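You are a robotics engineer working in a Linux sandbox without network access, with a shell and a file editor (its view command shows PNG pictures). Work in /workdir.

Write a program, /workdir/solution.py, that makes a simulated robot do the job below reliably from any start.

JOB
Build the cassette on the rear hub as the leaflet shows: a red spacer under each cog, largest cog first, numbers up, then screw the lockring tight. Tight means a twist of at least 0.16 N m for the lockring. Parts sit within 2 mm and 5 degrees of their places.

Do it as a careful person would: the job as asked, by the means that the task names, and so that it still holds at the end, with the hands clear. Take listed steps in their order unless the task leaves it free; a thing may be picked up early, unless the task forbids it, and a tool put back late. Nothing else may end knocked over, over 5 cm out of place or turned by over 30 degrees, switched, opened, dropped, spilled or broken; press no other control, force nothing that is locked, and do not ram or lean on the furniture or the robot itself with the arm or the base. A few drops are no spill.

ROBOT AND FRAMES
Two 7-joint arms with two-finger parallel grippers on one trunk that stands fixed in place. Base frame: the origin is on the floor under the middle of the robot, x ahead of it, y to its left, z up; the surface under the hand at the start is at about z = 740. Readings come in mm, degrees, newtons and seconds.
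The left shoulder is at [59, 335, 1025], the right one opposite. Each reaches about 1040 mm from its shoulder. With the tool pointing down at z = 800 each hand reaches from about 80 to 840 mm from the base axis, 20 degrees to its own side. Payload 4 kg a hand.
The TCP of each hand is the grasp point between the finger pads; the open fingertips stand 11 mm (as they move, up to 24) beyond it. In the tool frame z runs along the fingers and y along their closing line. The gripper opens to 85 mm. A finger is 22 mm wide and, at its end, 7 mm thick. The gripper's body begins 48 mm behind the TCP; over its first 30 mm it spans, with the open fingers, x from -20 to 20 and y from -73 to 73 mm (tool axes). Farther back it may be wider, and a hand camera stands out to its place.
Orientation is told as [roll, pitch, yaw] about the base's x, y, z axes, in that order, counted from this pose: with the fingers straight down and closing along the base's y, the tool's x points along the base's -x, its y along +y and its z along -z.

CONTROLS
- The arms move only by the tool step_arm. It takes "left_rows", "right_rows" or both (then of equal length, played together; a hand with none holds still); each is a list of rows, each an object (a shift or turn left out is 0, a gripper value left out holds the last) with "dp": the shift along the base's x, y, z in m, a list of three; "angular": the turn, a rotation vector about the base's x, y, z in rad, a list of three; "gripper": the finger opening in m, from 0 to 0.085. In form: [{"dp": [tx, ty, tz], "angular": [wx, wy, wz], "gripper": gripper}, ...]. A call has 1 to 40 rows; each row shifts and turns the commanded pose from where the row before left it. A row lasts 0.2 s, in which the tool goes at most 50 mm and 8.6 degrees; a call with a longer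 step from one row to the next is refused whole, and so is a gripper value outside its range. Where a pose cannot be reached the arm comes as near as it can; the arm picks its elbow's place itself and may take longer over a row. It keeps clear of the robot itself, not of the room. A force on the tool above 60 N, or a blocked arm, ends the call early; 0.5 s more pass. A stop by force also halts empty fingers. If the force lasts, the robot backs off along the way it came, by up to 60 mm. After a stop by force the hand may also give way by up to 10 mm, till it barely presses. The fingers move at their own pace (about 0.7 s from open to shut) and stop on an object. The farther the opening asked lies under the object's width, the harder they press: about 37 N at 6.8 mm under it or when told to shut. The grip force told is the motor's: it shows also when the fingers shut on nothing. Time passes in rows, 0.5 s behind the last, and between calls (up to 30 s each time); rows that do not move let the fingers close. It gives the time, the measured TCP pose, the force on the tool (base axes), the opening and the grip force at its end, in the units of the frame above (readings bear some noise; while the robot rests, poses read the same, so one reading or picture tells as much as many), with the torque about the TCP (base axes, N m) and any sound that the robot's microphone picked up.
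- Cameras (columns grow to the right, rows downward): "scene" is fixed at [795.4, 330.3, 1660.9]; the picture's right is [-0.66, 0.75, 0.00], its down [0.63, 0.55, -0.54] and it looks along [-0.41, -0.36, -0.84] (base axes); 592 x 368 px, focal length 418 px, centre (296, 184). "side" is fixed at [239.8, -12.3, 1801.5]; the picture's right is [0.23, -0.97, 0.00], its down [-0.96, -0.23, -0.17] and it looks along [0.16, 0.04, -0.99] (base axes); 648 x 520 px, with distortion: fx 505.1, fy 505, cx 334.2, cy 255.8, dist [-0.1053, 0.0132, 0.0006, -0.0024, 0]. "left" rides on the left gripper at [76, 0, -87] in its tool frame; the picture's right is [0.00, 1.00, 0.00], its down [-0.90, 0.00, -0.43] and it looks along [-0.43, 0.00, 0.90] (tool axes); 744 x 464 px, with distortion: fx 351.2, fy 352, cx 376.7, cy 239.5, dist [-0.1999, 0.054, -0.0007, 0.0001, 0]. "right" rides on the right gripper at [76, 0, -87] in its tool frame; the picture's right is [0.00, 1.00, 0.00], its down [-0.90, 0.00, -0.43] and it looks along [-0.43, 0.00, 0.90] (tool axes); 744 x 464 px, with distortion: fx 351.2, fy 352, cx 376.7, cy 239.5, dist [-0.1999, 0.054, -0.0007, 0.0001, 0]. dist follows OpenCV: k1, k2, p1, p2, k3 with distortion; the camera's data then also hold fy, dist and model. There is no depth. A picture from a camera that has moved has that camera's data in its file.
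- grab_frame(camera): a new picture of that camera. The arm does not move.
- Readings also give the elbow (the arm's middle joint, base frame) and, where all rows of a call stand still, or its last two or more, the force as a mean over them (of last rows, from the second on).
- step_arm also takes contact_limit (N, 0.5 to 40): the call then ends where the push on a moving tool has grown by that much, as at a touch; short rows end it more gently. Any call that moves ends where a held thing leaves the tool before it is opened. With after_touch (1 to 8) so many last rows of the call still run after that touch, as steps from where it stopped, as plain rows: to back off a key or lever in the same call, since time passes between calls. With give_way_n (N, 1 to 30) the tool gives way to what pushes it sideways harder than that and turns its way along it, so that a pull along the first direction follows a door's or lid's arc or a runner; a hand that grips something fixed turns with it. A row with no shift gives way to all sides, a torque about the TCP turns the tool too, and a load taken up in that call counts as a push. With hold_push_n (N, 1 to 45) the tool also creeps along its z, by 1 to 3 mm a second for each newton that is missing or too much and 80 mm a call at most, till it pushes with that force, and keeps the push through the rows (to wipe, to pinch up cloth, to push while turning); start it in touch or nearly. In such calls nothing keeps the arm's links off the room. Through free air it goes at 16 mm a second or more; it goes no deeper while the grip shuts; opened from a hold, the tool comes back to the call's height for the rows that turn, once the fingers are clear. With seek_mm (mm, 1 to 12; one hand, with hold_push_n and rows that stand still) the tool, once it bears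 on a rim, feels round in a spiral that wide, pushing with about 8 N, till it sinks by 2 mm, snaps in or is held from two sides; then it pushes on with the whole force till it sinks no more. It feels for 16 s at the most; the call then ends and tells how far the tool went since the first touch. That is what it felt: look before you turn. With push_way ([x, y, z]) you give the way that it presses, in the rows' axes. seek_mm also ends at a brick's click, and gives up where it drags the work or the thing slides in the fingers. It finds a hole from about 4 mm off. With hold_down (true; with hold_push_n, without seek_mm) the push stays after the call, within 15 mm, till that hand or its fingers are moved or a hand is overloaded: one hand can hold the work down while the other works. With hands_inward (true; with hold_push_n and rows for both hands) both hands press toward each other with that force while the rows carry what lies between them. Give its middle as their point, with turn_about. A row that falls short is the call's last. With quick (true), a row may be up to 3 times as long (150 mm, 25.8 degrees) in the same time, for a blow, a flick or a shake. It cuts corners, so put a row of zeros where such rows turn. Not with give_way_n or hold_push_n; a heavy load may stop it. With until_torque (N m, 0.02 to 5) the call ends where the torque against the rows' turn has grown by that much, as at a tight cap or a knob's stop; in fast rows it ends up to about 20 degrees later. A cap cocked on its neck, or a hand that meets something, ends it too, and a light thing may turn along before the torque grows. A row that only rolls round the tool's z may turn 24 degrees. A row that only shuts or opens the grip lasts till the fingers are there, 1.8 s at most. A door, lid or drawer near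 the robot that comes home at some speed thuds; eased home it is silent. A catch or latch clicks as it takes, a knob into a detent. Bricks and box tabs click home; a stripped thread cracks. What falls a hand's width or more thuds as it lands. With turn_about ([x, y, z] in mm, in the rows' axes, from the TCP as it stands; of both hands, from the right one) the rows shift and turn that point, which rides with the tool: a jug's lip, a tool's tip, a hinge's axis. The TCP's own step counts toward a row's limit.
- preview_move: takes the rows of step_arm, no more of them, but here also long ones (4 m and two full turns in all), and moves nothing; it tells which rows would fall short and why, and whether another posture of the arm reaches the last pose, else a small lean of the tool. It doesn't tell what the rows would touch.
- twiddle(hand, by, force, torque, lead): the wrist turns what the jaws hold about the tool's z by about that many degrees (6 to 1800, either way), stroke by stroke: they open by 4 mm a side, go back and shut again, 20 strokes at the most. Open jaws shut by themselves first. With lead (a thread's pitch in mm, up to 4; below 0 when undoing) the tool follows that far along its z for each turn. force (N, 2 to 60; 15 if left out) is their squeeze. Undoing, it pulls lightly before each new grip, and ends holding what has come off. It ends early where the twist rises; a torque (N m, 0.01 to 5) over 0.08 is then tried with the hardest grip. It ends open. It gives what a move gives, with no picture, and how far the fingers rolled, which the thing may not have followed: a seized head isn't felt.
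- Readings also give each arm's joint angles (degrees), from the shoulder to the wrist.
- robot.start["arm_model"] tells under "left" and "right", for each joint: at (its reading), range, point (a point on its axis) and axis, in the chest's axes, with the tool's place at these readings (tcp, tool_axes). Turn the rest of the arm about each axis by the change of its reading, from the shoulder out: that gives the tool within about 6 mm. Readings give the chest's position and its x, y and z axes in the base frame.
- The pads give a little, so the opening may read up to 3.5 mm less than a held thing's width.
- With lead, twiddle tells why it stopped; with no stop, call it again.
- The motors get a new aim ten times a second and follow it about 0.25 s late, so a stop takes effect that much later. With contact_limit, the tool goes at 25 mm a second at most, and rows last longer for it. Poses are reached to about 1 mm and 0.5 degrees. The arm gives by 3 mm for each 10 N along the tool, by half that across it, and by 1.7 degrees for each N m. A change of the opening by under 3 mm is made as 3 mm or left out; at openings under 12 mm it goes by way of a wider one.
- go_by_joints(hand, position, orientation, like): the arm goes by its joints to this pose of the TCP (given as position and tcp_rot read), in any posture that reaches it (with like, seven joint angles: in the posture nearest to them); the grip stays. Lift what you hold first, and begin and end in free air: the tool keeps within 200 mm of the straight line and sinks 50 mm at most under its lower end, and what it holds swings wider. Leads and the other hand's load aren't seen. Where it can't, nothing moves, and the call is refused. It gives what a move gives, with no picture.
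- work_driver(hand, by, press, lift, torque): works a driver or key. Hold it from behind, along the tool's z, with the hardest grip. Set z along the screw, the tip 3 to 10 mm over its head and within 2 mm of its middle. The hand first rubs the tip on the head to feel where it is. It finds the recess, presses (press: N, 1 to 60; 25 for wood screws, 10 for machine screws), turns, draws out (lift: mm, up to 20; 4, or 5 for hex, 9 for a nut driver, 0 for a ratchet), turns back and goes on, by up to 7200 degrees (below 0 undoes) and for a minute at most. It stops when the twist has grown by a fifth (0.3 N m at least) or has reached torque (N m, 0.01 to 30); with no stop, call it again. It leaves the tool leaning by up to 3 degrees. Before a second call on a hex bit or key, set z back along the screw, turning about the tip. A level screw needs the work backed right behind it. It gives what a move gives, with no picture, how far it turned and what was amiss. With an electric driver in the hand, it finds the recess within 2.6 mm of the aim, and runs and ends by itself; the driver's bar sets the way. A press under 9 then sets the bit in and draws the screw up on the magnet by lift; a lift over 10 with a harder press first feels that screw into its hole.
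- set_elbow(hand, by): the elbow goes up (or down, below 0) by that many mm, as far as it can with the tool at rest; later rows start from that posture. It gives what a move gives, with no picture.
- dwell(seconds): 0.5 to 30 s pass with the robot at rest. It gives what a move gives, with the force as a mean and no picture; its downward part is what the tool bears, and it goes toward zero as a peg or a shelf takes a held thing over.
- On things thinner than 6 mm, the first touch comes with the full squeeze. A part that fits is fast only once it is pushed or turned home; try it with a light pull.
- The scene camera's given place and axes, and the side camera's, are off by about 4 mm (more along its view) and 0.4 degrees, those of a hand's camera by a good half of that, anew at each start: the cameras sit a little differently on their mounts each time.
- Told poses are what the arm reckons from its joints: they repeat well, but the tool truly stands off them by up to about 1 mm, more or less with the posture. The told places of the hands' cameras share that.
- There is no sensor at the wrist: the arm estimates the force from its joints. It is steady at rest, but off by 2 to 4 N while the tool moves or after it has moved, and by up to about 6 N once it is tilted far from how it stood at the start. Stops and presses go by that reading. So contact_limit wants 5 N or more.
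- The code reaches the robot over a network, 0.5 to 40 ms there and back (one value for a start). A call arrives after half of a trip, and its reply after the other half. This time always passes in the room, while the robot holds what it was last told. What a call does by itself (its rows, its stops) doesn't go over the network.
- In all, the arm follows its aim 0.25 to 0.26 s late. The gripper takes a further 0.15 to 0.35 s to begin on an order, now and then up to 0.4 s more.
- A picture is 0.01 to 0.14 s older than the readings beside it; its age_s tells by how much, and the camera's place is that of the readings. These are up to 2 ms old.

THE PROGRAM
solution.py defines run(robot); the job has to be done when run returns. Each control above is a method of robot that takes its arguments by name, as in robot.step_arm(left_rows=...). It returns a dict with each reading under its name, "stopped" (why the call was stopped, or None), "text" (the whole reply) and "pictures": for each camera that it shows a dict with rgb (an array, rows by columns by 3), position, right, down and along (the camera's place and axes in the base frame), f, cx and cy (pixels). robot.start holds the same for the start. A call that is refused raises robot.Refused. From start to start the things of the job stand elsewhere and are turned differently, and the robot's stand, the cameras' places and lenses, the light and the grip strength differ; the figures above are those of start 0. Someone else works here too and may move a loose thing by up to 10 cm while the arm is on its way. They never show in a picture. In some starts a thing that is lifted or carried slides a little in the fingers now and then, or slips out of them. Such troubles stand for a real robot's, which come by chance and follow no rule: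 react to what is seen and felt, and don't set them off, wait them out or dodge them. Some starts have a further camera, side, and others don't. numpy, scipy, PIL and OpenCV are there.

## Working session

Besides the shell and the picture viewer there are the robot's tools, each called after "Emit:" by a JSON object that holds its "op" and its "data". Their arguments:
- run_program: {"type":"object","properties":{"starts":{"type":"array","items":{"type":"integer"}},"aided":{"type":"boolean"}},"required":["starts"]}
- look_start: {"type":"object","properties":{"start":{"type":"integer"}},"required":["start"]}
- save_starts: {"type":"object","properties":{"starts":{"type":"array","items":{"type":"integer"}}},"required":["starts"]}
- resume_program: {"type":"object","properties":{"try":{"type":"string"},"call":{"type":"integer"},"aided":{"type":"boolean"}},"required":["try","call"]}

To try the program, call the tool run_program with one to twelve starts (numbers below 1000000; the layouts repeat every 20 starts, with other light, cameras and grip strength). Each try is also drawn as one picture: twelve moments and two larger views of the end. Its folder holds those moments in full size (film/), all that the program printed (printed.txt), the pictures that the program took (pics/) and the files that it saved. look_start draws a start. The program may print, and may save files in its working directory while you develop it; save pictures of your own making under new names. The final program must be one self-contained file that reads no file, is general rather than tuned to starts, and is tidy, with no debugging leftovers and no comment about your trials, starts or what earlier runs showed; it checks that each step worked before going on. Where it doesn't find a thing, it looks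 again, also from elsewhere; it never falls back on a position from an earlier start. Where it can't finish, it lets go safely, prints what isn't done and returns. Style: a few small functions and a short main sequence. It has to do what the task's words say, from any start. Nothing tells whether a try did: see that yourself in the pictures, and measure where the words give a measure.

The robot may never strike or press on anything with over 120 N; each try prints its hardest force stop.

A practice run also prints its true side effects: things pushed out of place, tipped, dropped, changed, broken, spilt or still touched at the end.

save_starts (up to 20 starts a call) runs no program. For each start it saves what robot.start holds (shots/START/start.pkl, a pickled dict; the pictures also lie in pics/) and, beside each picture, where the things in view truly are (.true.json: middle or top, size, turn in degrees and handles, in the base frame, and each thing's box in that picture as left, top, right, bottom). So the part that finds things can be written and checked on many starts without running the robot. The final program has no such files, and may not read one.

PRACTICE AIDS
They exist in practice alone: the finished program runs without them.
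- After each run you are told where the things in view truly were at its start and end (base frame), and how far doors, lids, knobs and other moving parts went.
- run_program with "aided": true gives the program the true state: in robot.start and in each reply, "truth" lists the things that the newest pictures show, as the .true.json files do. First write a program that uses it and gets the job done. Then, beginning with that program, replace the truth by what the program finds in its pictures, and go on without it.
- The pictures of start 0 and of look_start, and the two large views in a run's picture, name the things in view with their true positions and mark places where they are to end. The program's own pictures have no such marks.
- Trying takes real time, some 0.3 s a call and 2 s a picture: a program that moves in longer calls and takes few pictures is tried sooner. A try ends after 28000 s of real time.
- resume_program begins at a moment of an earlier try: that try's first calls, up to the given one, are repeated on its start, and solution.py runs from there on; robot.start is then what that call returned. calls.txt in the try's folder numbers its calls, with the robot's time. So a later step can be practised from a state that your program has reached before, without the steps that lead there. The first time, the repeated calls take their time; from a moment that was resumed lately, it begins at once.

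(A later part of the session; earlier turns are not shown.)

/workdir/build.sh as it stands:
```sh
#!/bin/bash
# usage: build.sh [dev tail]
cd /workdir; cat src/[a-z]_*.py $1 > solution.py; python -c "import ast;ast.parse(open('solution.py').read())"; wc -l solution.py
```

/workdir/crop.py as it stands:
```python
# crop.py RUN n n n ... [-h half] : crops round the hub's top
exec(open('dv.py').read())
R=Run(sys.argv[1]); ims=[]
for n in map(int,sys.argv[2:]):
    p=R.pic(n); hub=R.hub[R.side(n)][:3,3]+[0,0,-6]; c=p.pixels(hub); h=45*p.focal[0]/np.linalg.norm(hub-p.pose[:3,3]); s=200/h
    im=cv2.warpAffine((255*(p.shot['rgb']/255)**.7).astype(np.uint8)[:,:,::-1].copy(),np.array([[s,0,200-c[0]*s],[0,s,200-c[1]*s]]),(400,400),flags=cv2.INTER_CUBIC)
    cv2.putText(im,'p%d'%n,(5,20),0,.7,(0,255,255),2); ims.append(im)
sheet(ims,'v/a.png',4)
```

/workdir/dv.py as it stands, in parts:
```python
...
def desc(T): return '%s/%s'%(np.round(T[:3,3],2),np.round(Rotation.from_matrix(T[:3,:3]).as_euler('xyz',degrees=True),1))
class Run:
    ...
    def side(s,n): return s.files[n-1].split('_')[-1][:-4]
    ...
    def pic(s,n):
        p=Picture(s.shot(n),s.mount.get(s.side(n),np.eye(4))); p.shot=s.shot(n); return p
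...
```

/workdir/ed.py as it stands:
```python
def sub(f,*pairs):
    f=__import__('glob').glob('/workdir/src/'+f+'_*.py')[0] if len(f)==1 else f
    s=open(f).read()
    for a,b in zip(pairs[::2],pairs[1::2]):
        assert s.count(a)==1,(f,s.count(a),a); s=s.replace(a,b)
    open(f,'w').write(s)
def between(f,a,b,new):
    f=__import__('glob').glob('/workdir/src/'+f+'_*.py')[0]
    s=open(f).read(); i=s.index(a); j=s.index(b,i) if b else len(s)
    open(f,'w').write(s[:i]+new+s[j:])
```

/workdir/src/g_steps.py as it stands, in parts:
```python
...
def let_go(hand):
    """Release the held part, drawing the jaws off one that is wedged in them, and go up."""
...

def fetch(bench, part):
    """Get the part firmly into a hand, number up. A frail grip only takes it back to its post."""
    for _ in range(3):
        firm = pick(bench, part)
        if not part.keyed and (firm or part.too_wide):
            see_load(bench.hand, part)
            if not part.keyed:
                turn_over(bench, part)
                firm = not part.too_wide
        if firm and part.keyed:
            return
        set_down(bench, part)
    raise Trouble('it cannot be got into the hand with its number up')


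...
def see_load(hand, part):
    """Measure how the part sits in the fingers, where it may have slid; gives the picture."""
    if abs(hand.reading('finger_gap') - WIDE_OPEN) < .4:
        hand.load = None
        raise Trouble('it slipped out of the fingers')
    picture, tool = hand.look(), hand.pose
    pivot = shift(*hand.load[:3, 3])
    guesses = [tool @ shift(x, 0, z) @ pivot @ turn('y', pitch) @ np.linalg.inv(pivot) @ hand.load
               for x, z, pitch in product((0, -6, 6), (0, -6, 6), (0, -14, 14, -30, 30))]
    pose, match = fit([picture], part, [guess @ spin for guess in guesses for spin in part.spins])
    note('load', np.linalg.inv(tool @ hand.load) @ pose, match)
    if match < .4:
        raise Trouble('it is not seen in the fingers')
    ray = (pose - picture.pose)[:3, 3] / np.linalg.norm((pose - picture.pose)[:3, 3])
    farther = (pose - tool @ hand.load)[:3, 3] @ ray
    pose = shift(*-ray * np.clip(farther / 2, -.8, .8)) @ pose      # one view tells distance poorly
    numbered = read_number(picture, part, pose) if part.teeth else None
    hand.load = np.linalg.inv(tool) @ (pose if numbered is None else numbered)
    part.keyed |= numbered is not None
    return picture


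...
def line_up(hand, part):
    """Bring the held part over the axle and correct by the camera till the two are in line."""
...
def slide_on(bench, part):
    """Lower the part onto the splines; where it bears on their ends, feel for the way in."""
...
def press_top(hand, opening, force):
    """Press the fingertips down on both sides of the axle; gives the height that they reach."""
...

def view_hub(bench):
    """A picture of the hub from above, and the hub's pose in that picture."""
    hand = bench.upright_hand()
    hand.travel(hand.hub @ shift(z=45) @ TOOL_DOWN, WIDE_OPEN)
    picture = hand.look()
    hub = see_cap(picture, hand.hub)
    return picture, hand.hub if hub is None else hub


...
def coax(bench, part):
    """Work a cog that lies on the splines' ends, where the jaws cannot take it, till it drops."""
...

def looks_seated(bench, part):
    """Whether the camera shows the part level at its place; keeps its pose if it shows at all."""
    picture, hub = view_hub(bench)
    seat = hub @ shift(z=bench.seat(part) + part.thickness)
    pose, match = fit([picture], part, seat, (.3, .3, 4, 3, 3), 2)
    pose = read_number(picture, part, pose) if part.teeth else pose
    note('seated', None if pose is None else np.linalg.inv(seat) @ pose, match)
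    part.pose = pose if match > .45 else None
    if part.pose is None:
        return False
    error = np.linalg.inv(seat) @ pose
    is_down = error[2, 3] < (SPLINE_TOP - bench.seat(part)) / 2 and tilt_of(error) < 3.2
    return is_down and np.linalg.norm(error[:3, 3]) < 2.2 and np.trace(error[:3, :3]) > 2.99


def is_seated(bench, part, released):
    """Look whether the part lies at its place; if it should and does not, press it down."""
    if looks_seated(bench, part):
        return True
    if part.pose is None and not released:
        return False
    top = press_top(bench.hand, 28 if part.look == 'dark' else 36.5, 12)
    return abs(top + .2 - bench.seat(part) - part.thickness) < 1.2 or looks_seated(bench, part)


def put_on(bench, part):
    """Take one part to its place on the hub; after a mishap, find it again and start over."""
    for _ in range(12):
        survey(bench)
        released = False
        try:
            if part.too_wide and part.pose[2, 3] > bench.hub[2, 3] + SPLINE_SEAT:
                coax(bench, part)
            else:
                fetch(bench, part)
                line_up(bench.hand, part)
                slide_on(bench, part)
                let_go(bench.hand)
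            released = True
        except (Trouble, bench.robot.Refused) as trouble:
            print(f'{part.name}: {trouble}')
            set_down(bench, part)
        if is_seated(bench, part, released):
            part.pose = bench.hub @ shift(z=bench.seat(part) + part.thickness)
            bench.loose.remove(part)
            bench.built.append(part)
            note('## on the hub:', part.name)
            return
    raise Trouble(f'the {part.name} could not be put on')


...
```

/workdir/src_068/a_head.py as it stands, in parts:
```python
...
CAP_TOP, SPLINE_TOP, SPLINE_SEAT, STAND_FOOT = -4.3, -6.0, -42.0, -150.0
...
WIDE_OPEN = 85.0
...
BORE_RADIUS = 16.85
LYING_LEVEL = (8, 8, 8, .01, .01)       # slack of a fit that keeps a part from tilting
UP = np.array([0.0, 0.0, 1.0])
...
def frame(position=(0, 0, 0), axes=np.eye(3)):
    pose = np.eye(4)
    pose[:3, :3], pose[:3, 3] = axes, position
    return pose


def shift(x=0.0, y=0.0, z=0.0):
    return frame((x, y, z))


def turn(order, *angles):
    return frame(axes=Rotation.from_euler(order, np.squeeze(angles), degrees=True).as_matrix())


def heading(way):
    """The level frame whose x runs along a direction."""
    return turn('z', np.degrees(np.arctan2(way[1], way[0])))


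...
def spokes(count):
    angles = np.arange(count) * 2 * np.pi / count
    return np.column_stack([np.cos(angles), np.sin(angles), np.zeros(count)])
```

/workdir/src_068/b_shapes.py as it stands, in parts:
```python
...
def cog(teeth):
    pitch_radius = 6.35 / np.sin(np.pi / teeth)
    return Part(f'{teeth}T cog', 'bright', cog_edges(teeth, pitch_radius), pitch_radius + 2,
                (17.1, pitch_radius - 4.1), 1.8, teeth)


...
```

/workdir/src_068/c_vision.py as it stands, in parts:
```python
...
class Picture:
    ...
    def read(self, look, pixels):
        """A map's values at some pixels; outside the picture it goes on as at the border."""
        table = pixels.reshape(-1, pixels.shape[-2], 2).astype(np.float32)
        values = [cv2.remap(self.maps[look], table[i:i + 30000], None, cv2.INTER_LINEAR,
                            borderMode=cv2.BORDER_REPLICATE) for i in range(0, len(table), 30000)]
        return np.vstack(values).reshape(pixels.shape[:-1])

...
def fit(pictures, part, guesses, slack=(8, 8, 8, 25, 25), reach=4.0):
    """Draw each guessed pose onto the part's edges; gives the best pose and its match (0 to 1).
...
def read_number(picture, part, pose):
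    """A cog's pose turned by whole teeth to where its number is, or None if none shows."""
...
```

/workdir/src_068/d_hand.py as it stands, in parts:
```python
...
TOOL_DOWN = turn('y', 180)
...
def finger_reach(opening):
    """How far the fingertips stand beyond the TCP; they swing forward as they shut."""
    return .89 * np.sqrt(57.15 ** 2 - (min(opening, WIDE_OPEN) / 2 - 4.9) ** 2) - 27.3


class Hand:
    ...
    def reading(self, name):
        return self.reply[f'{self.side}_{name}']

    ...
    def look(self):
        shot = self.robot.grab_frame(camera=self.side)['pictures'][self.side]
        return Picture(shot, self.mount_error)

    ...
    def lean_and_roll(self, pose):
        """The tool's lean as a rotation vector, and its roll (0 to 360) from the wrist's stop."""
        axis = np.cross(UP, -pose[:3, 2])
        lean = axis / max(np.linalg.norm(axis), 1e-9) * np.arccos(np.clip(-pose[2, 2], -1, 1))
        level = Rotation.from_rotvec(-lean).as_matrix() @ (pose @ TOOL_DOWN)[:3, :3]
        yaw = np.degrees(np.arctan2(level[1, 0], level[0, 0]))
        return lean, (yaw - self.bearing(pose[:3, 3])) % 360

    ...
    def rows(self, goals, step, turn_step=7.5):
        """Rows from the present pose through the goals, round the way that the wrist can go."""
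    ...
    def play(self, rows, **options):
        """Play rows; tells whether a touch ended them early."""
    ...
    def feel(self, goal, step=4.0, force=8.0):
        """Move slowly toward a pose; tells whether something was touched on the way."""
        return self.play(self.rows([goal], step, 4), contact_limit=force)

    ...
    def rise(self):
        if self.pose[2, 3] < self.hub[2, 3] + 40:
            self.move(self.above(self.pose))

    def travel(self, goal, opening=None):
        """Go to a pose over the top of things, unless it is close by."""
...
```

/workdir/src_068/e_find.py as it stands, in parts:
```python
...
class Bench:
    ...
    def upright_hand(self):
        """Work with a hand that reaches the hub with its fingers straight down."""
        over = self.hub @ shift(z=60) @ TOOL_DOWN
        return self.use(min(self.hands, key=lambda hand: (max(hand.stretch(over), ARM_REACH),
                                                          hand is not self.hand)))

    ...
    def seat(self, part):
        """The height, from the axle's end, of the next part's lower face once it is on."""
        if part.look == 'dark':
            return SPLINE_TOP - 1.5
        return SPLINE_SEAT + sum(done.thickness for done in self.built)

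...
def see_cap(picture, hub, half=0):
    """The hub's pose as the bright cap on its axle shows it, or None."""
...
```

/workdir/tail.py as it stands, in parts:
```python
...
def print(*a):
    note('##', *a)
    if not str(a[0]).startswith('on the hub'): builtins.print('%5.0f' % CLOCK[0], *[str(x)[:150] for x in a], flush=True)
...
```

View /workdir/v/a.png

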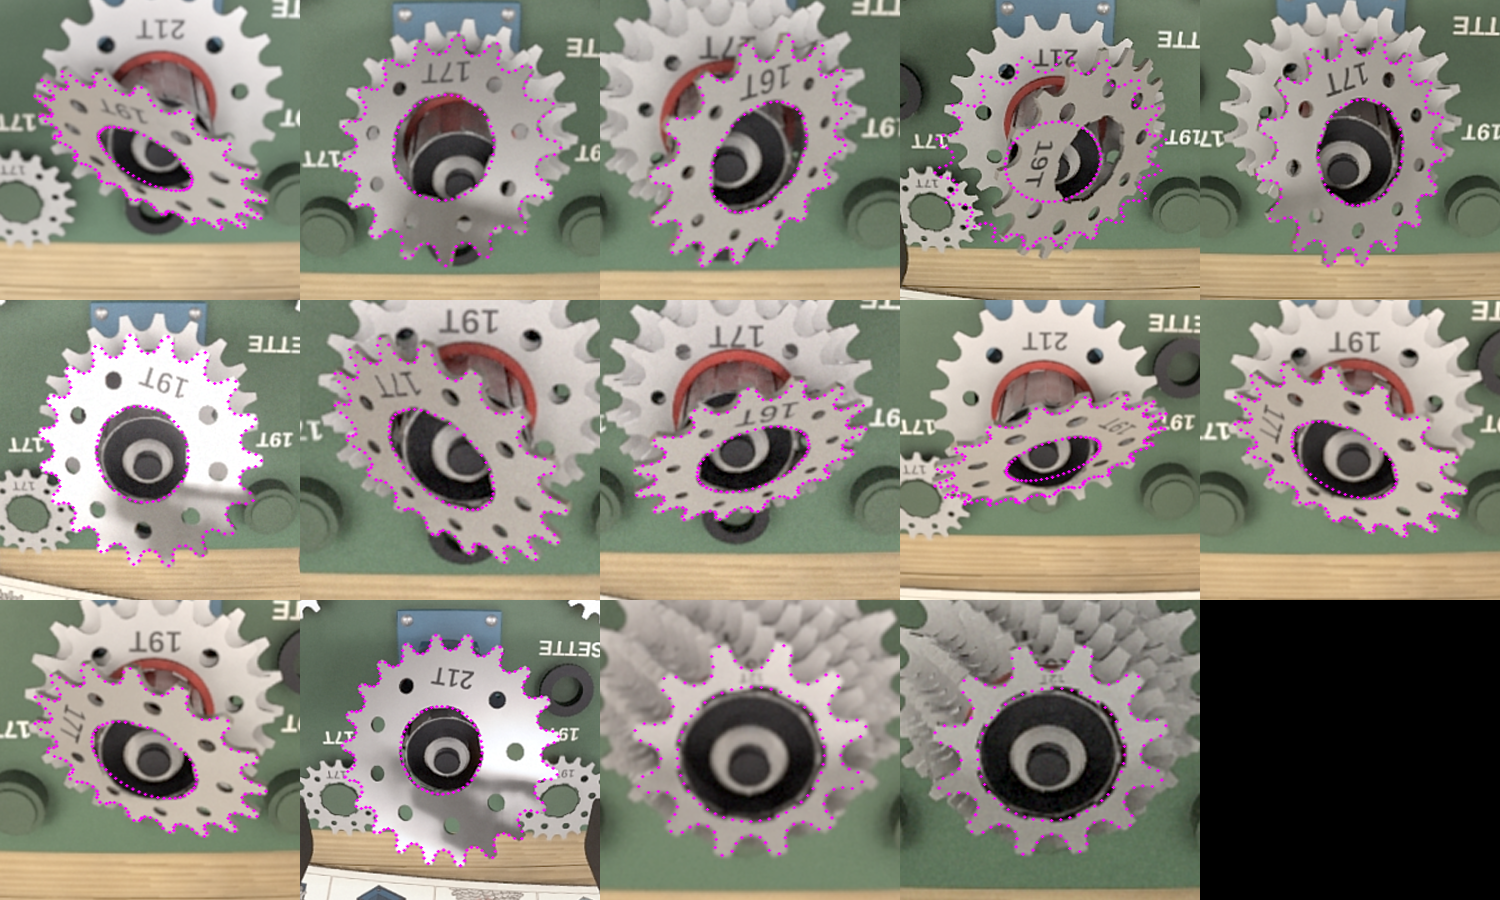

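```bash
cd /workdir && cat > e.py <<'E'
exec(open('ed.py').read())
between('g','def view_hub','def looks_seated','''def view_hub(bench, yaw=0):
    """A picture of the hub from above, and the hub's pose in that picture."""
    hand = bench.upright_hand()
    hand.travel(hand.hub @ shift(z=45) @ turn('z', yaw) @ TOOL_DOWN, WIDE_OPEN)
    picture = hand.look()
    hub = see_cap(picture, hand.hub)
    return picture, hand.hub if hub is None else hub


def see_hanging(bench, part):
    """The pose, in the hub's frame, of a cog that hangs cocked on the splines' ends, or None."""
    hangs = [turn('z', way) @ shift(off, 0, SPLINE_TOP + 1.5 - .4 * off) @ turn('zy', -way, tilt)
             for way in range(0, 360, 12) for off, tilt in HANGS]
    for yaw in (0, 180):
        picture, hub = view_hub(bench, yaw)
        pose, match = fit([picture], part, [hub @ hang @ spin for hang in hangs for spin in part.spins],
                          (3, 3, 3, 10, 10), 3)
        pose = read_number(picture, part, pose)
        note('hanging', None if pose is None else np.linalg.inv(hub) @ pose, match)
        if pose is not None and match > .4:
            return np.linalg.inv(hub) @ pose
    return None


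def steer(hand, hang):
    """Press a hanging cog level with the fingertips, and rub it round till it drops on."""
    level = shift(*hang[:2, 3], SPLINE_TOP + finger_reach(40)) @ heading(hang[:, 2])
    start = min((hand.hub @ level @ turn('z', side) @ TOOL_DOWN for side in (-90, 90)),
                key=lambda tool: abs(hand.lean_and_roll(tool)[1] - 180))
    hand.travel(start @ shift(z=-35), 40)
    hand.feel(start @ shift(z=4), 1.5, 8)
    twist = Rotation.from_matrix(hang[:3, :3]).as_rotvec(degrees=True)[2]
    turned = hand.pose @ turn('z', np.clip(twist, -60, 60))
    middle = frame([*hand.hub[:2, 3], turned[2, 3]], turned[:3, :3])
    circuit = [shift(*way) @ middle for way in (*spokes(5), *2 * spokes(8))]
    hand.play(hand.rows([turned, middle, *circuit, middle], 1, 3), hold_push_n=6)
    note('steered', np.linalg.inv(hand.hub) @ hand.pose @ shift(z=finger_reach(40)) @ TOOL_DOWN, hand.reading('contact_force'), hand.reply['stopped'])
    hand.rise()


''')
between('g','def is_seated','def put_on','''def is_seated(bench, part, released):
    """Look whether the part lies at its place; if it hangs or stops short, work it down."""
    for _ in range(6):
        if looks_seated(bench, part):
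            return True
        hang = see_hanging(bench, part) if part.teeth and part.pose is None else None
        if hang is None:
            break
        steer(bench.hand, hang)
    if part.pose is None and not released:
        return False
    top = press_top(bench.hand, 28 if part.look == 'dark' else 36.5, 12)
    return abs(top + .2 - bench.seat(part) - part.thickness) < 1.2 or looks_seated(bench, part)


''')
sub('g'," if part.teeth and part.pose is None else None"," if part.teeth else None")
sub('g','''            if part.too_wide and part.pose[2, 3] > bench.hub[2, 3] + SPLINE_SEAT:
                coax(bench, part)
            else:
                fetch(bench, part)
                line_up(bench.hand, part)
                slide_on(bench, part)
                let_go(bench.hand)
            released = True
''','''            fetch(bench, part)
            line_up(bench.hand, part)
            slide_on(bench, part)
            released = True
            let_go(bench.hand)
''')
sub('a','''LYING_LEVEL =''','''# How far off the axle, and how tilted, a cog may hang on the splines' ends.
HANGS = ((1, 8), (3, 25), (5, 33), (9, 33), (7, 40), (11, 40), (9, 47), (14, 47))
LYING_LEVEL =''')
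E
python e.py; cat > e.py <<'E'
exec(open('dv.py').read())
def note(*a):
    if a[0]=='hanging': print(None if a[1] is None else desc(a[1]),round(a[2],2))
CASES=[('071_start308',30,19),('071_start308',52,17),('071_start308',67,16),('071_start309',32,19),('071_start309',61,17),('071_start310',30,19),('071_start310',40,17),('071_start310',65,16),('071_start311',39,19),('071_start311',64,17),('068_start2817',30,21),('068_start2859',93,12),('061_start415',85,12),('068_start2859',87,12),('068_start2859',77,13),('068_start2859',77,12)]
for run,n,t in CASES:
    R=Run(run); p=R.pic(n); part=cog(t); hub=R.hub[R.side(n)]; h=see_cap(p,hub); hub=hub if h is None else h
    view_hub=lambda b,y:(p,hub); t0=time.time(); print(run,n,t,end=' '); see_hanging(None,part); print('   %.1f s'%(time.time()-t0))
E
python e.py
```

```text
071_start308 30 19 [ 6.8  -5.37 -8.79]/[34.2 26.  14.3] 0.61
   1.1 s
071_start308 52 17 [-10.71  -5.96  -7.86]/[ 20.7 -31.2  -3.1] 0.66
   0.9 s
071_start308 67 16 [ 0.52  8.82 -6.74]/[-34.9   3.7  -1. ] 0.83
   1.0 s
071_start309 32 19 [ 1.61 13.18 -8.79]/[-9.4 40.7 66. ] 0.8
   1.1 s
071_start309 61 17 [-3.08  6.29 -7.65]/[-38.3 -11.   12.9] 0.8
   1.0 s
071_start310 30 19 [-1.89 -2.5  -6.47]/[ 22.8 -10.4 -17.7] 0.88
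   1.1 s
071_start310 40 17 [ 4.97 -7.03 -8.89]/[39.1  2.3 25.2] 0.77
   1.0 s
071_start310 65 16 [ 6.68  4.67 -7.95]/[-19.9  27.9  -7.7] 0.83
   0.9 s
071_start311 39 19 None 0.44
None 0.44
   2.0 s
071_start311 64 17 [ 1.98 -3.14 -4.64]/[ 30.5 -12.6  64.3] 0.77
   1.0 s
068_start2817 30 21 [-2.86 -2.86 -5.33]/[ 24.4 -22.6 -10.4] 0.82
   2.3 s
068_start2859 93 12 [-1.16  0.46 -4.52]/[-2.1 -3.8  0.1] 0.9
   1.5 s
061_start415 85 12 [ 0.01  0.87 -5.89]/[-4.2 -2.3 -0.1] 0.96
   1.4 s
068_start2859 87 12 None 0.61
None 0.61
   3.1 s
068_start2859 77 13 [-1.07 -0.15 -9.  ]/[ 0.1 -0.2  0.1] 0.85
   1.4 s
068_start2859 77 12 None 0.62
None 0.62
   2.9 s
```

```bash
cd /workdir && cat > xcoax.py <<'E'

import random
_slide_on = slide_on; DONE = set()
def slide_on(bench, part):
    if not part.teeth or part.too_wide or part.name in DONE: return _slide_on(bench, part)
    DONE.add(part.name); hand = bench.hand; rnd = random.Random(str(bench.robot.start['left_position']) + part.name)
    r, a, yaw, h = rnd.choice([1, 1.5, 3, 5, 8]), rnd.uniform(0, 6.3), rnd.choice([0, 0, 0, 6, -15, 25, -50]), rnd.choice([0, 3, 12])
    note('## MISPLACED', r, round(a, 1), yaw, h)
    hand.feel(hand.hub @ shift(r * np.cos(a), r * np.sin(a), 8) @ turn('z', yaw) @ np.linalg.inv(hand.load))
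    hand.feel(shift(z=-11.5 + h) @ hand.pose, 1, 5)
def tighten(bench): pass
E
cat dev.py xcoax.py > tail.py; ./build.sh tail.py
```

```text
1273 solution.py
```

Emit:
{"op": "run_program", "data": {"starts": [308,309,310,311], "aided": true}}

```text
start 308: the program ran to its end; ended at 1450 s after 782 calls; force stops 0; side effects: none; picture: runs/072_start308/film.png
truly, at the start (base frame, mm): cassette spacer middle [324.0, 257.0, 755.0], turned -90.0 degrees; twenty-one-tooth cog middle [520.0, 236.0, 761.0], turned -90.0 degrees; cassette spacer middle [324.0, 188.0, 755.0], turned -90.0 degrees; nineteen-tooth cog middle [585.0, 140.0, 761.0], turned -90.0 degrees; cassette spacer middle [324.0, 119.0, 755.0], turned -90.0 degrees; seventeen-tooth cog middle [585.0, -38.0, 761.0], turned -90.0 degrees; cassette spacer middle [324.0, 50.0, 755.0], turned -90.0 degrees; sixteen-tooth cog middle [518.0, -140.0, 761.0], turned -90.0 degrees; cassette spacer middle [324.0, -19.0, 755.0], turned -90.0 degrees; fifteen-tooth cog middle [408.0, 248.0, 761.0], turned -90.0 degrees; cassette spacer middle [324.0, -88.0, 755.0], turned -90.0 degrees; fourteen-tooth cog middle [412.0, 153.0, 761.0], turned -90.0 degrees; cassette spacer middle [324.0, -157.0, 755.0], turned -90.0 degrees; thirteen-tooth cog middle [412.0, -53.0, 761.0], turned -90.0 degrees; cassette spacer middle [392.0, 50.0, 755.0], turned -90.0 degrees; twelve-tooth cog middle [408.0, -148.0, 761.0], turned -90.0 degrees
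truly, at the end (base frame, mm): cassette spacer middle [475.0, 50.0, 862.0], turned -91.0 degrees; twenty-one-tooth cog middle [475.0, 50.0, 856.0], turned -91.0 degrees; cassette spacer middle [475.0, 50.0, 869.0], turned -90.0 degrees; nineteen-tooth cog middle [475.0, 50.0, 860.0], turned -90.0 degrees; cassette spacer middle [475.0, 50.0, 878.0], turned -90.0 degrees; seventeen-tooth cog middle [475.0, 50.0, 864.0], turned -89.0 degrees; cassette spacer middle [475.0, 50.0, 883.0], turned -90.0 degrees; sixteen-tooth cog middle [578.0, 85.0, 755.0], turned -94.0 degrees; cassette spacer middle [475.0, 50.0, 874.0], turned -90.0 degrees; fifteen-tooth cog middle [475.0, 50.0, 872.0], turned -90.0 degrees; cassette spacer middle [475.0, 50.0, 867.0], turned -90.0 degrees; fourteen-tooth cog middle [475.0, 50.0, 876.0], turned -90.0 degrees; cassette spacer middle [475.0, 50.0, 858.0], turned -87.0 degrees; thirteen-tooth cog middle [475.0, 50.0, 880.0], turned -89.0 degrees; cassette spacer middle [475.0, 50.0, 853.0], turned -91.0 degrees; twelve-tooth cog middle [475.0, 50.0, 885.0], turned -90.0 degrees
 1234 lockring: it is not where it was seen
 1288 lockring: it is not where it was seen
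 1354 lockring: it is not where it was seen
 1445 Not done, as not found: lockring: lockring, tightening.
sim 1450 s, real 1484 s, 161 pictures {'step_arm': 1193, 'go_by_joints': 13, 'grab_frame': 170, 'preview_move': 12}

start 309: the program ran to its end; ended at 1372 s after 772 calls; force stops 0; side effects: none; picture: runs/072_start309/film.png
truly, at the start (base frame, mm): cassette spacer middle [374.0, 207.0, 755.0], turned -90.0 degrees; twenty-one-tooth cog middle [570.0, 186.0, 761.0], turned -90.0 degrees; cassette spacer middle [374.0, 138.0, 755.0], turned -90.0 degrees; nineteen-tooth cog middle [635.0, 90.0, 761.0], turned -90.0 degrees; cassette spacer middle [374.0, 69.0, 755.0], turned -90.0 degrees; seventeen-tooth cog middle [635.0, -88.0, 761.0], turned -90.0 degrees; cassette spacer middle [374.0, 0.0, 755.0], turned -90.0 degrees; sixteen-tooth cog middle [568.0, -190.0, 761.0], turned -90.0 degrees; cassette spacer middle [374.0, -69.0, 755.0], turned -90.0 degrees; fifteen-tooth cog middle [457.0, 198.0, 761.0], turned -84.0 degrees; cassette spacer middle [374.0, -138.0, 755.0], turned -90.0 degrees; fourteen-tooth cog middle [462.0, 103.0, 761.0], turned -90.0 degrees; cassette spacer middle [374.0, -207.0, 755.0], turned -90.0 degrees; thirteen-tooth cog middle [462.0, -103.0, 761.0], turned -90.0 degrees; cassette spacer middle [442.0, 0.0, 755.0], turned -90.0 degrees; twelve-tooth cog middle [458.0, -198.0, 761.0], turned -90.0 degrees
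truly, at the end (base frame, mm): cassette spacer middle [525.0, 0.0, 862.0], turned -93.0 degrees; twenty-one-tooth cog middle [525.0, 0.0, 856.0], turned -92.0 degrees; cassette spacer middle [525.0, 0.0, 871.0], turned -91.0 degrees; nineteen-tooth cog middle [525.0, 0.0, 860.0], turned -90.0 degrees; cassette spacer middle [525.0, 0.0, 880.0], turned -89.0 degrees; seventeen-tooth cog middle [525.0, 0.0, 864.0], turned -90.0 degrees; cassette spacer middle [525.0, 0.0, 884.0], turned -90.0 degrees; sixteen-tooth cog middle [525.0, 0.0, 869.0], turned -90.0 degrees; cassette spacer middle [525.0, 0.0, 875.0], turned -88.0 degrees; fifteen-tooth cog middle [525.0, 0.0, 873.0], turned -90.0 degrees; cassette spacer middle [525.0, 0.0, 867.0], turned -89.0 degrees; fourteen-tooth cog middle [525.0, 0.0, 878.0], turned -91.0 degrees; cassette spacer middle [525.0, 0.0, 858.0], turned -89.0 degrees; thirteen-tooth cog middle [525.0, 0.0, 882.0], turned -91.0 degrees; cassette spacer middle [525.0, 0.0, 853.0], turned -90.0 degrees; twelve-tooth cog middle [524.0, 0.0, 888.0], turned -90.0 degrees
 1322 lockring: the grasp missed
 1367 The cassette is built and the lockring is tight.
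sim 1372 s, real 1305 s, 145 pictures {'step_arm': 1050, 'grab_frame': 145, 'go_by_joints': 8, 'preview_move': 12}

start 310: the program ran to its end; ended at 1047 s after 616 calls; force stops 0; side effects: none; picture: runs/072_start310/film.png
truly, at the start (base frame, mm): cassette spacer middle [474.0, 157.0, 755.0], turned -90.0 degrees; twenty-one-tooth cog middle [670.0, 136.0, 761.0], turned -90.0 degrees; cassette spacer middle [474.0, 88.0, 755.0], turned -90.0 degrees; nineteen-tooth cog middle [735.0, 40.0, 761.0], turned -90.0 degrees; cassette spacer middle [474.0, 19.0, 755.0], turned -90.0 degrees; seventeen-tooth cog middle [735.0, -138.0, 761.0], turned -90.0 degrees; cassette spacer middle [474.0, -50.0, 755.0], turned -90.0 degrees; sixteen-tooth cog middle [668.0, -240.0, 761.0], turned -90.0 degrees; cassette spacer middle [474.0, -119.0, 755.0], turned -90.0 degrees; fifteen-tooth cog middle [558.0, 148.0, 761.0], turned -90.0 degrees; cassette spacer middle [474.0, -188.0, 755.0], turned -90.0 degrees; fourteen-tooth cog middle [562.0, 53.0, 761.0], turned -90.0 degrees; cassette spacer middle [474.0, -257.0, 755.0], turned -90.0 degrees; thirteen-tooth cog middle [562.0, -153.0, 761.0], turned -90.0 degrees; cassette spacer middle [542.0, -50.0, 755.0], turned -90.0 degrees; twelve-tooth cog middle [558.0, -248.0, 761.0], turned -90.0 degrees
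truly, at the end (base frame, mm): cassette spacer middle [625.0, -50.0, 862.0], turned -90.0 degrees; twenty-one-tooth cog middle [625.0, -50.0, 856.0], turned -91.0 degrees; cassette spacer middle [625.0, -50.0, 871.0], turned -89.0 degrees; nineteen-tooth cog middle [625.0, -50.0, 860.0], turned -89.0 degrees; cassette spacer middle [625.0, -50.0, 880.0], turned -89.0 degrees; seventeen-tooth cog middle [625.0, -50.0, 864.0], turned -90.0 degrees; cassette spacer middle [625.0, -50.0, 884.0], turned -91.0 degrees; sixteen-tooth cog middle [625.0, -50.0, 869.0], turned -91.0 degrees; cassette spacer middle [625.0, -50.0, 875.0], turned -89.0 degrees; fifteen-tooth cog middle [625.0, -49.0, 873.0], turned -90.0 degrees; cassette spacer middle [625.0, -50.0, 867.0], turned -88.0 degrees; fourteen-tooth cog middle [625.0, -50.0, 878.0], turned -90.0 degrees; cassette spacer middle [625.0, -50.0, 858.0], turned -88.0 degrees; thirteen-tooth cog middle [625.0, -50.0, 882.0], turned -89.0 degrees; cassette spacer middle [625.0, -50.0, 853.0], turned -90.0 degrees; twelve-tooth cog middle [625.0, -50.0, 887.0], turned -90.0 degrees
 1040 The cassette is built and the lockring is tight.
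sim 1047 s, real 1121 s, 112 pictures {'step_arm': 934, 'go_by_joints': 7, 'grab_frame': 111, 'preview_move': 11}

start 311: the program ran to its end; ended at 1220 s after 673 calls; force stops 0; side effects: none; picture: runs/072_start311/film.png
truly, at the start (base frame, mm): cassette spacer middle [274.0, 107.0, 755.0], turned -90.0 degrees; twenty-one-tooth cog middle [470.0, 86.0, 761.0], turned -90.0 degrees; cassette spacer middle [274.0, 38.0, 755.0], turned -90.0 degrees; nineteen-tooth cog middle [535.0, -10.0, 761.0], turned -90.0 degrees; cassette spacer middle [274.0, -31.0, 755.0], turned -90.0 degrees; seventeen-tooth cog middle [535.0, -188.0, 761.0], turned -90.0 degrees; cassette spacer middle [274.0, -100.0, 755.0], turned -90.0 degrees; sixteen-tooth cog middle [468.0, -290.0, 761.0], turned -90.0 degrees; cassette spacer middle [274.0, -169.0, 755.0], turned -90.0 degrees; fifteen-tooth cog middle [358.0, 98.0, 761.0], turned -90.0 degrees; cassette spacer middle [274.0, -238.0, 755.0], turned -90.0 degrees; fourteen-tooth cog middle [362.0, 3.0, 761.0], turned -90.0 degrees; cassette spacer middle [274.0, -307.0, 755.0], turned -90.0 degrees; thirteen-tooth cog middle [362.0, -203.0, 761.0], turned -90.0 degrees; cassette spacer middle [342.0, -100.0, 755.0], turned -90.0 degrees; twelve-tooth cog middle [358.0, -298.0, 761.0], turned -90.0 degrees
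truly, at the end (base frame, mm): cassette spacer middle [425.0, -100.0, 862.0], turned -89.0 degrees; twenty-one-tooth cog middle [425.0, -99.0, 856.0], turned -90.0 degrees; cassette spacer middle [425.0, -100.0, 871.0], turned -87.0 degrees; nineteen-tooth cog middle [425.0, -99.0, 860.0], turned -90.0 degrees; cassette spacer middle [425.0, -100.0, 880.0], turned -90.0 degrees; seventeen-tooth cog middle [425.0, -99.0, 864.0], turned -90.0 degrees; cassette spacer middle [425.0, -100.0, 884.0], turned -89.0 degrees; sixteen-tooth cog middle [425.0, -99.0, 869.0], turned -90.0 degrees; cassette spacer middle [425.0, -100.0, 875.0], turned -89.0 degrees; fifteen-tooth cog middle [425.0, -99.0, 873.0], turned -90.0 degrees; cassette spacer middle [425.0, -100.0, 867.0], turned -88.0 degrees; fourteen-tooth cog middle [425.0, -100.0, 878.0], turned -90.0 degrees; cassette spacer middle [425.0, -100.0, 858.0], turned -92.0 degrees; thirteen-tooth cog middle [425.0, -100.0, 882.0], turned -90.0 degrees; cassette spacer middle [425.0, -100.0, 853.0], turned -88.0 degrees; twelve-tooth cog middle [425.0, -100.0, 887.0], turned -90.0 degrees
 1213 The cassette is built and the lockring is tight.
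sim 1220 s, real 1162 s, 127 pictures {'step_arm': 944, 'go_by_joints': 4, 'grab_frame': 130, 'preview_move': 7}
```

```bash
cd /workdir && for r in runs/072*; do echo == $r; awk '/MISPL/{f=1} /on the hub: /{if(f)print; f=0} f' $r/log.txt | grep -E "MISPL|hanging|##|pressed|found" | cut -c1-100 | head -50; done
```

```text
== runs/072_start308
  229 p30 ## MISPLACED 5 5.8 0 12
  237 p32 hanging [4.9, -8.3, -9.0]/[37.5, 19.1, 10.9] 0.65
  269 p34 hanging [4.6, -4.9, -8.6]/[34.6, 24.7, 16.0] 0.48
  301 p36 hanging [3.1, -4.5, -7.4]/[35.4, 25.8, 8.0] 0.51
  331 p38 hanging [1.1, 0.2, -5.2]/[-6.2, 11.6, 0.5] 0.84
  355 p39 ## on the hub: 19T cog
  416 p46 ## MISPLACED 3 3.5 0 12
  424 p48 hanging [-9.0, 3.6, -7.5]/[-9.9, -37.6, -6.5] 0.49
  450 p50 hanging [-9.2, 3.0, -8.4]/[-16.8, -33.1, 3.9] 0.53
  475 p52 hanging [-1.9, 2.1, -4.1]/[-1.0, -0.6, -1.7] 0.96
  502 p54 hanging [-1.2, 1.1, -4.5]/[-3.0, -2.3, -0.1] 0.97
  527 p55 ## on the hub: 17T cog
  590 p62 ## MISPLACED 5 1.5 0 12
  599 p64 hanging None 0.37
  606 p65 hanging [13.9, 4.0, -7.4]/[-8.8, 39.9, 3.8] 0.65
  634 p67 hanging None 0.45
  641 p68 hanging [14.6, 1.0, -8.7]/[-8.7, 38.8, -3.6] 0.58
  668 p70 hanging None 0.47
  674 p71 hanging [15.4, 1.2, -8.3]/[-8.9, 39.6, -3.8] 0.58
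  701 p73 hanging None 0.39
  708 p74 hanging [17.5, 2.9, -8.6]/[-8.5, 42.7, -5.4] 0.6
  734 p76 hanging None 0.44
  742 p77 hanging [16.0, 2.0, -9.0]/[-6.4, 40.4, -1.6] 0.54
  769 p79 hanging None 0.41
  776 p80 hanging [15.5, 1.9, -8.6]/[-7.9, 39.9, -3.5] 0.59
  808 p80 pressed -25.58 [-1.3, -1.8, 0.3]
  811 p80 ## on the hub: 16T cog
  887 p88 ## MISPLACED 8 1.1 -50 3
  899 p90 hanging [5.6, 7.4, -8.1]/[-34.2, -8.3, -45.0] 0.72
  931 p91 ## on the hub: 15T cog
  981 p98 ## MISPLACED 5 2.9 -15 0
  992 p100 hanging [-6.2, 1.2, -6.3]/[2.6, -26.5, -17.2] 0.84
 1015 p101 ## on the hub: 14T cog
 1064 p109 ## MISPLACED 8 5.2 -15 0
 1074 p111 hanging [4.4, -7.6, -6.6]/[17.4, 13.9, -13.1] 0.85
 1105 p112 ## on the hub: 13T cog
 1160 p120 ## MISPLACED 3 4.9 25 12
 1169 p122 hanging [-2.7, -8.2, -5.1]/[10.7, -9.6, 30.7] 0.93
 1201 p124 hanging [0.4, -1.4, -5.2]/[7.0, 5.0, 3.0] 0.9
 1226 p125 ## on the hub: 12T cog
== runs/072_start309
  218 p29 ## MISPLACED 8 1.9 0 12
  226 p31 hanging [-2.0, 8.0, -9.0]/[-40.7, -11.7, 5.3] 0.74
  256 p33 hanging [0.0, 2.1, -4.3]/[-2.1, 0.2, 0.3] 0.93
  283 p34 ## on the hub: 19T cog
  338 p41 ## MISPLACED 1.5 1.9 0 12
  346 p43 hanging [11.1, -2.2, -8.0]/[3.7, 39.4, -4.4] 0.81
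  372 p45 hanging None 0.37
  379 p46 hanging [16.8, -1.8, -8.6]/[-0.2, 43.0, -6.9] 0.72
  406 p48 hanging None 0.39
  414 p49 hanging None 0.39
  429 p49 pressed -30.38 [-0.3, 1.8, 1.2]
  485 p57 found 17T cog [700.8, -49.5, 745.4]/[0.2, 4.3, 5.2] 0.79
  609 p65 ## on the hub: 17T cog
  670 p72 ## MISPLACED 3 1.8 0 3
  679 p74 hanging [1.5, 5.0, -7.3]/[-33.1, 11.3, -0.2] 0.86
  709 p76 hanging [1.1, 3.9, -6.3]/[-22.9, 8.1, -1.3] 0.94
  739 p78 hanging [1.5, 2.4, -3.5]/[-0.5, 0.1, 1.0] 0.97
  769 p80 hanging [-0.2, 1.3, -4.8]/[-5.3, -0.2, -0.1] 0.97
  797 p82 hanging [-0.4, 1.3, -4.3]/[-4.7, -0.2, 0.2] 0.99
  823 p83 ## on the hub: 16T cog
  889 p91 ## MISPLACED 5 3.7 -15 12
  897 p93 hanging [-9.9, -0.3, -7.6]/[3.6, -30.6, -17.1] 0.62
  923 p95 hanging [-1.0, -0.7, -5.0]/[2.3, -6.3, -1.6] 0.95
  946 p96 ## on the hub: 15T cog
  994 p103 ## MISPLACED 3 2.7 -15 0
 1004 p105 hanging [-4.1, 1.9, -6.9]/[-3.6, -22.9, -14.3] 0.83
 1026 p106 ## on the hub: 14T cog
 1082 p115 ## MISPLACED 3 4.6 0 12
 1089 p117 hanging [1.2, -8.2, -5.8]/[18.1, 0.3, 3.0] 0.94
 1117 p119 hanging [0.4, -7.0, -5.7]/[17.9, 0.1, 0.3] 0.96
 1145 p121 hanging [0.0, -6.0, -5.8]/[17.4, -0.4, -0.6] 0.97
 1172 p123 hanging [-0.2, -2.8, -5.0]/[7.5, -0.6, -0.6] 0.98
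 1200 p125 hanging [0.2, -1.3, -4.5]/[4.2, 0.5, -0.8] 0.96
 1226 p126 ## on the hub: 13T cog
 1273 p134 ## MISPLACED 3 1.9 0 0
 1283 p136 hanging [-1.4, 2.5, -4.3]/[-5.7, -2.2, 0.1] 0.97
 1310 p137 ## on the hub: 12T cog
== runs/072_start310
  238 p29 ## MISPLACED 1 3.2 6 0
  252 p31 hanging [-1.5, -0.9, -4.3]/[4.0, -4.8, 5.3] 0.9
  283 p32 ## on the hub: 19T cog
  343 p39 ## MISPLACED 5 5.3 -15 0
  354 p41 hanging [4.6, -6.2, -8.6]/[15.9, 35.4, -19.6] 0.73
  382 p43 hanging [2.9, -0.5, -4.6]/[1.2, 7.9, 2.1] 0.92
  406 p45 hanging [1.5, 0.1, -4.7]/[-1.1, 3.6, 0.6] 0.91
  427 p46 ## on the hub: 17T cog
  483 p53 ## MISPLACED 5 0.6 0 3
  492 p55 hanging [9.3, 3.5, -8.4]/[-17.6, 29.8, -7.7] 0.87
  516 p57 hanging [1.8, 2.5, -3.7]/[-0.2, 0.0, 1.5] 0.96
  544 p58 ## on the hub: 16T cog
  598 p65 ## MISPLACED 5 2.6 6 3
  612 p67 hanging [-5.1, 3.0, -7.7]/[-16.6, -22.5, 12.3] 0.89
  638 p69 hanging [-2.5, 1.4, -4.8]/[-3.8, -6.8, 1.4] 0.97
  662 p70 ## on the hub: 15T cog
  710 p77 ## MISPLACED 8 2.1 25 3
  721 p79 hanging [-3.9, 6.2, -6.6]/[-23.7, -5.9, 25.7] 0.98
  750 p81 hanging [-0.0, 1.5, -4.7]/[-5.3, -1.3, 1.5] 0.97
  776 p82 ## on the hub: 14T cog
  836 p90 ## MISPLACED 1.5 3.2 -15 3
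  846 p92 hanging [-4.5, 3.0, -7.0]/[-5.1, -17.5, -15.7] 0.9
  873 p94 hanging [-1.6, -0.8, -5.4]/[2.3, -13.4, -2.6] 0.93
  893 p95 ## on the hub: 13T cog
  940 p103 ## MISPLACED 5 5.9 0 0
  950 p105 hanging [3.8, -2.2, -4.4]/[3.6, 6.5, 0.2] 0.92
  973 p107 hanging [2.4, -1.5, -4.0]/[0.6, 0.3, 0.4] 0.92
  998 p108 ## on the hub: 12T cog
== runs/072_start311
  237 p30 ## MISPLACED 1.5 0.7 25 3
  247 p32 hanging [7.2, 3.5, -8.3]/[5.3, 41.9, 25.7] 0.58
  273 p34 hanging None 0.49
  281 p35 hanging [6.2, -0.9, -8.0]/[9.1, 42.3, 6.4] 0.79
  305 p37 hanging [2.2, -1.7, -3.0]/[-0.1, 0.3, -0.2] 0.86
  326 p38 ## on the hub: 19T cog
  386 p45 ## MISPLACED 1 4.5 -50 12
  398 p47 hanging [-4.2, -9.6, -7.2]/[34.4, 20.0, -42.9] 0.85
  430 p49 hanging [6.3, -0.7, -8.5]/[6.4, 38.1, 3.1] 0.39
  437 p50 hanging [5.6, -0.9, -7.7]/[8.8, 39.2, 2.9] 0.78
  461 p52 hanging [0.9, 0.1, -3.9]/[-1.7, 4.7, 1.0] 0.96
  482 p54 hanging [1.0, 0.4, -3.2]/[-0.5, 2.2, 0.1] 0.95
  505 p56 hanging [0.7, -0.7, -3.4]/[2.0, 3.7, -0.6] 0.94
  529 p58 hanging [0.9, -1.9, -3.4]/[4.7, 4.6, -0.3] 0.93
  561 p58 pressed -28.59 [-1.0, 1.5, 2.8]
  564 p58 ## on the hub: 17T cog
  632 p65 ## MISPLACED 5 0.3 25 12
  641 p67 hanging [6.4, 1.8, -6.5]/[5.9, 34.0, 22.5] 0.8
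  667 p69 hanging [4.2, -0.7, -6.8]/[6.4, 34.0, 7.3] 0.76
  691 p71 hanging [1.9, -0.4, -3.7]/[1.0, 6.8, 2.0] 0.94
  714 p72 ## on the hub: 16T cog
  768 p79 ## MISPLACED 5 5.0 25 0
  780 p81 hanging [2.0, -4.7, -6.9]/[28.8, -0.1, 24.9] 0.9
  810 p82 ## on the hub: 15T cog
  865 p89 ## MISPLACED 1 2.0 25 3
  875 p91 hanging [4.1, -0.4, -5.1]/[12.2, 20.3, 27.3] 0.95
  901 p93 hanging [1.0, 0.1, -5.5]/[-7.6, 14.1, 0.7] 0.89
  921 p94 ## on the hub: 14T cog
  969 p102 ## MISPLACED 5 1.8 0 0
  980 p104 hanging [-1.0, 6.1, -4.0]/[-19.5, -1.1, -0.1] 0.93
 1007 p106 hanging [-0.5, 2.2, -3.8]/[-2.3, -0.6, 0.3] 0.95
 1033 p108 hanging [-0.3, 1.3, -4.1]/[-3.9, -0.4, 0.4] 0.94
 1059 p109 ## on the hub: 13T cog
 1110 p117 ## MISPLACED 8 1.1 25 0
 1121 p119 hanging None 0.5
 1127 p120 hanging [5.1, 6.9, -5.1]/[-4.7, 10.8, 24.7] 0.93
 1155 p122 hanging [-1.0, 1.9, -4.0]/[-5.6, -2.3, 7.4] 0.95
 1180 p123 ## on the hub: 12T cog
```

```bash
cd /workdir && awk '/1273 p134/{f=1} f' runs/072_start309/log.txt | grep -v -E " (cap|number) " | cut -c1-150; for r in runs/072*; do grep -B1 "on the hub: 1[23]T" $r/log.txt | grep seated; done; python crop.py 072_start309 136 137 138 140
```

```text
 1273 p134 load [0.5, 0.6, -0.3]/[-0.3, -1.6, -0.1] 0.85
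 1273 p134 ## MISPLACED 3 1.9 0 0
 1282 p135 seated [-0.6, 2.4, 0.8]/[-4.7, -2.6, 0.3] 0.94
 1283 p136 hanging [-1.4, 2.5, -4.3]/[-5.7, -2.2, 0.1] 0.97
 1303 p136 steered [0.4, 0.1, -4.6]/[0.2, 0.3, -158.9] [-3.0, 1.5, 6.2] None
 1310 p137 seated [-0.6, 1.4, 0.8]/[-1.5, -2.4, 0.4] 0.96
 1310 p137 ## on the hub: 12T cog
 1310 p137 plan right [547.5, -105.6, 768.7]/[-1.2, -0.3, -40.2] width 39.7 firm True cost 3.44
 1314 p139 examine lockring [548.0, -105.4, 755.1]/[0.0, -0.0, -0.0] 0.93 [0.9254834651947021, 0.9323306679725647] TRUE cassette  [525.0, 0.0, 853.0] 
 1314 p139 plan right [548.0, -105.4, 768.9]/[0.0, 0.0, -40.0] width 39.7 firm True cost 3.23
 1321 p139 picked [548.8, -105.4, 769.6]/[0.0, 0.3, -40.1] 28.5 [0.1, 1.4, -0.5]
 1322 p139 ## lockring: the grasp missed
 1327 p140 seated [0.2, -0.6, -1.3]/[-5.5, 4.4, -0.3] 0.32
 1334 p141 found lockring [508.0, -196.8, 755.2]/[0.1, -1.4, 0.4] 0.75
 1337 p141 plan right [507.7, -196.8, 769.0]/[0.1, -1.4, 0.4] width 39.7 firm True cost 3.36
 1341 p143 examine lockring [508.9, -197.1, 754.5]/[0.0, -0.0, -0.0] 0.89 [0.918140172958374, 0.8591009974479675] TRUE cassette  [525.0, 0.0, 853.0] -
 1341 p143 plan right [508.9, -197.1, 768.3]/[0.0, -0.0, -0.0] width 39.7 firm True cost 3.17
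 1347 p143 picked [509.4, -197.2, 768.3]/[0.1, 0.2, -0.3] 40.0 [0.3, 1.3, 0.1]
 1354 p144 load [0.5, 1.1, -0.4]/[0.1, -1.3, 0.0] 0.93
 1360 p144 aim [0.1, 0.1, 4.6]/[-0.2, -0.0, 0.1]
 1362 p144 down -0.38 [-0.0, 0.3, 4.4]/[-0.0, 0.2, -0.0]
 1367 p145 seated [0.1, 0.1, -0.3]/[-0.3, -0.9, 0.0] 0.73
 1367 p145 ## on the hub: lockring
 1367 p145 ## The cassette is built and the lockring is tight.
 1105 p112 seated [-0.3, 0.3, -0.7]/[0.3, -2.0, 0.9] 0.77
 1226 p125 seated [-0.3, 0.1, -2.1]/[0.2, -1.7, 0.2] 0.87
 1226 p126 seated [-0.4, 0.3, 0.4]/[-0.2, -1.0, -0.5] 0.87
 1310 p137 seated [-0.6, 1.4, 0.8]/[-1.5, -2.4, 0.4] 0.96
  893 p95 seated [-0.3, -0.3, 0.3]/[-0.1, -1.4, 0.8] 0.85
  998 p108 seated [-0.1, 0.1, 0.4]/[-0.4, -0.5, -0.1] 0.78
 1059 p109 seated [-0.5, -0.3, 0.6]/[0.1, -1.3, 0.0] 0.84
 1180 p123 seated [-0.3, -0.0, 0.9]/[-0.5, -0.7, 0.3] 0.78
```

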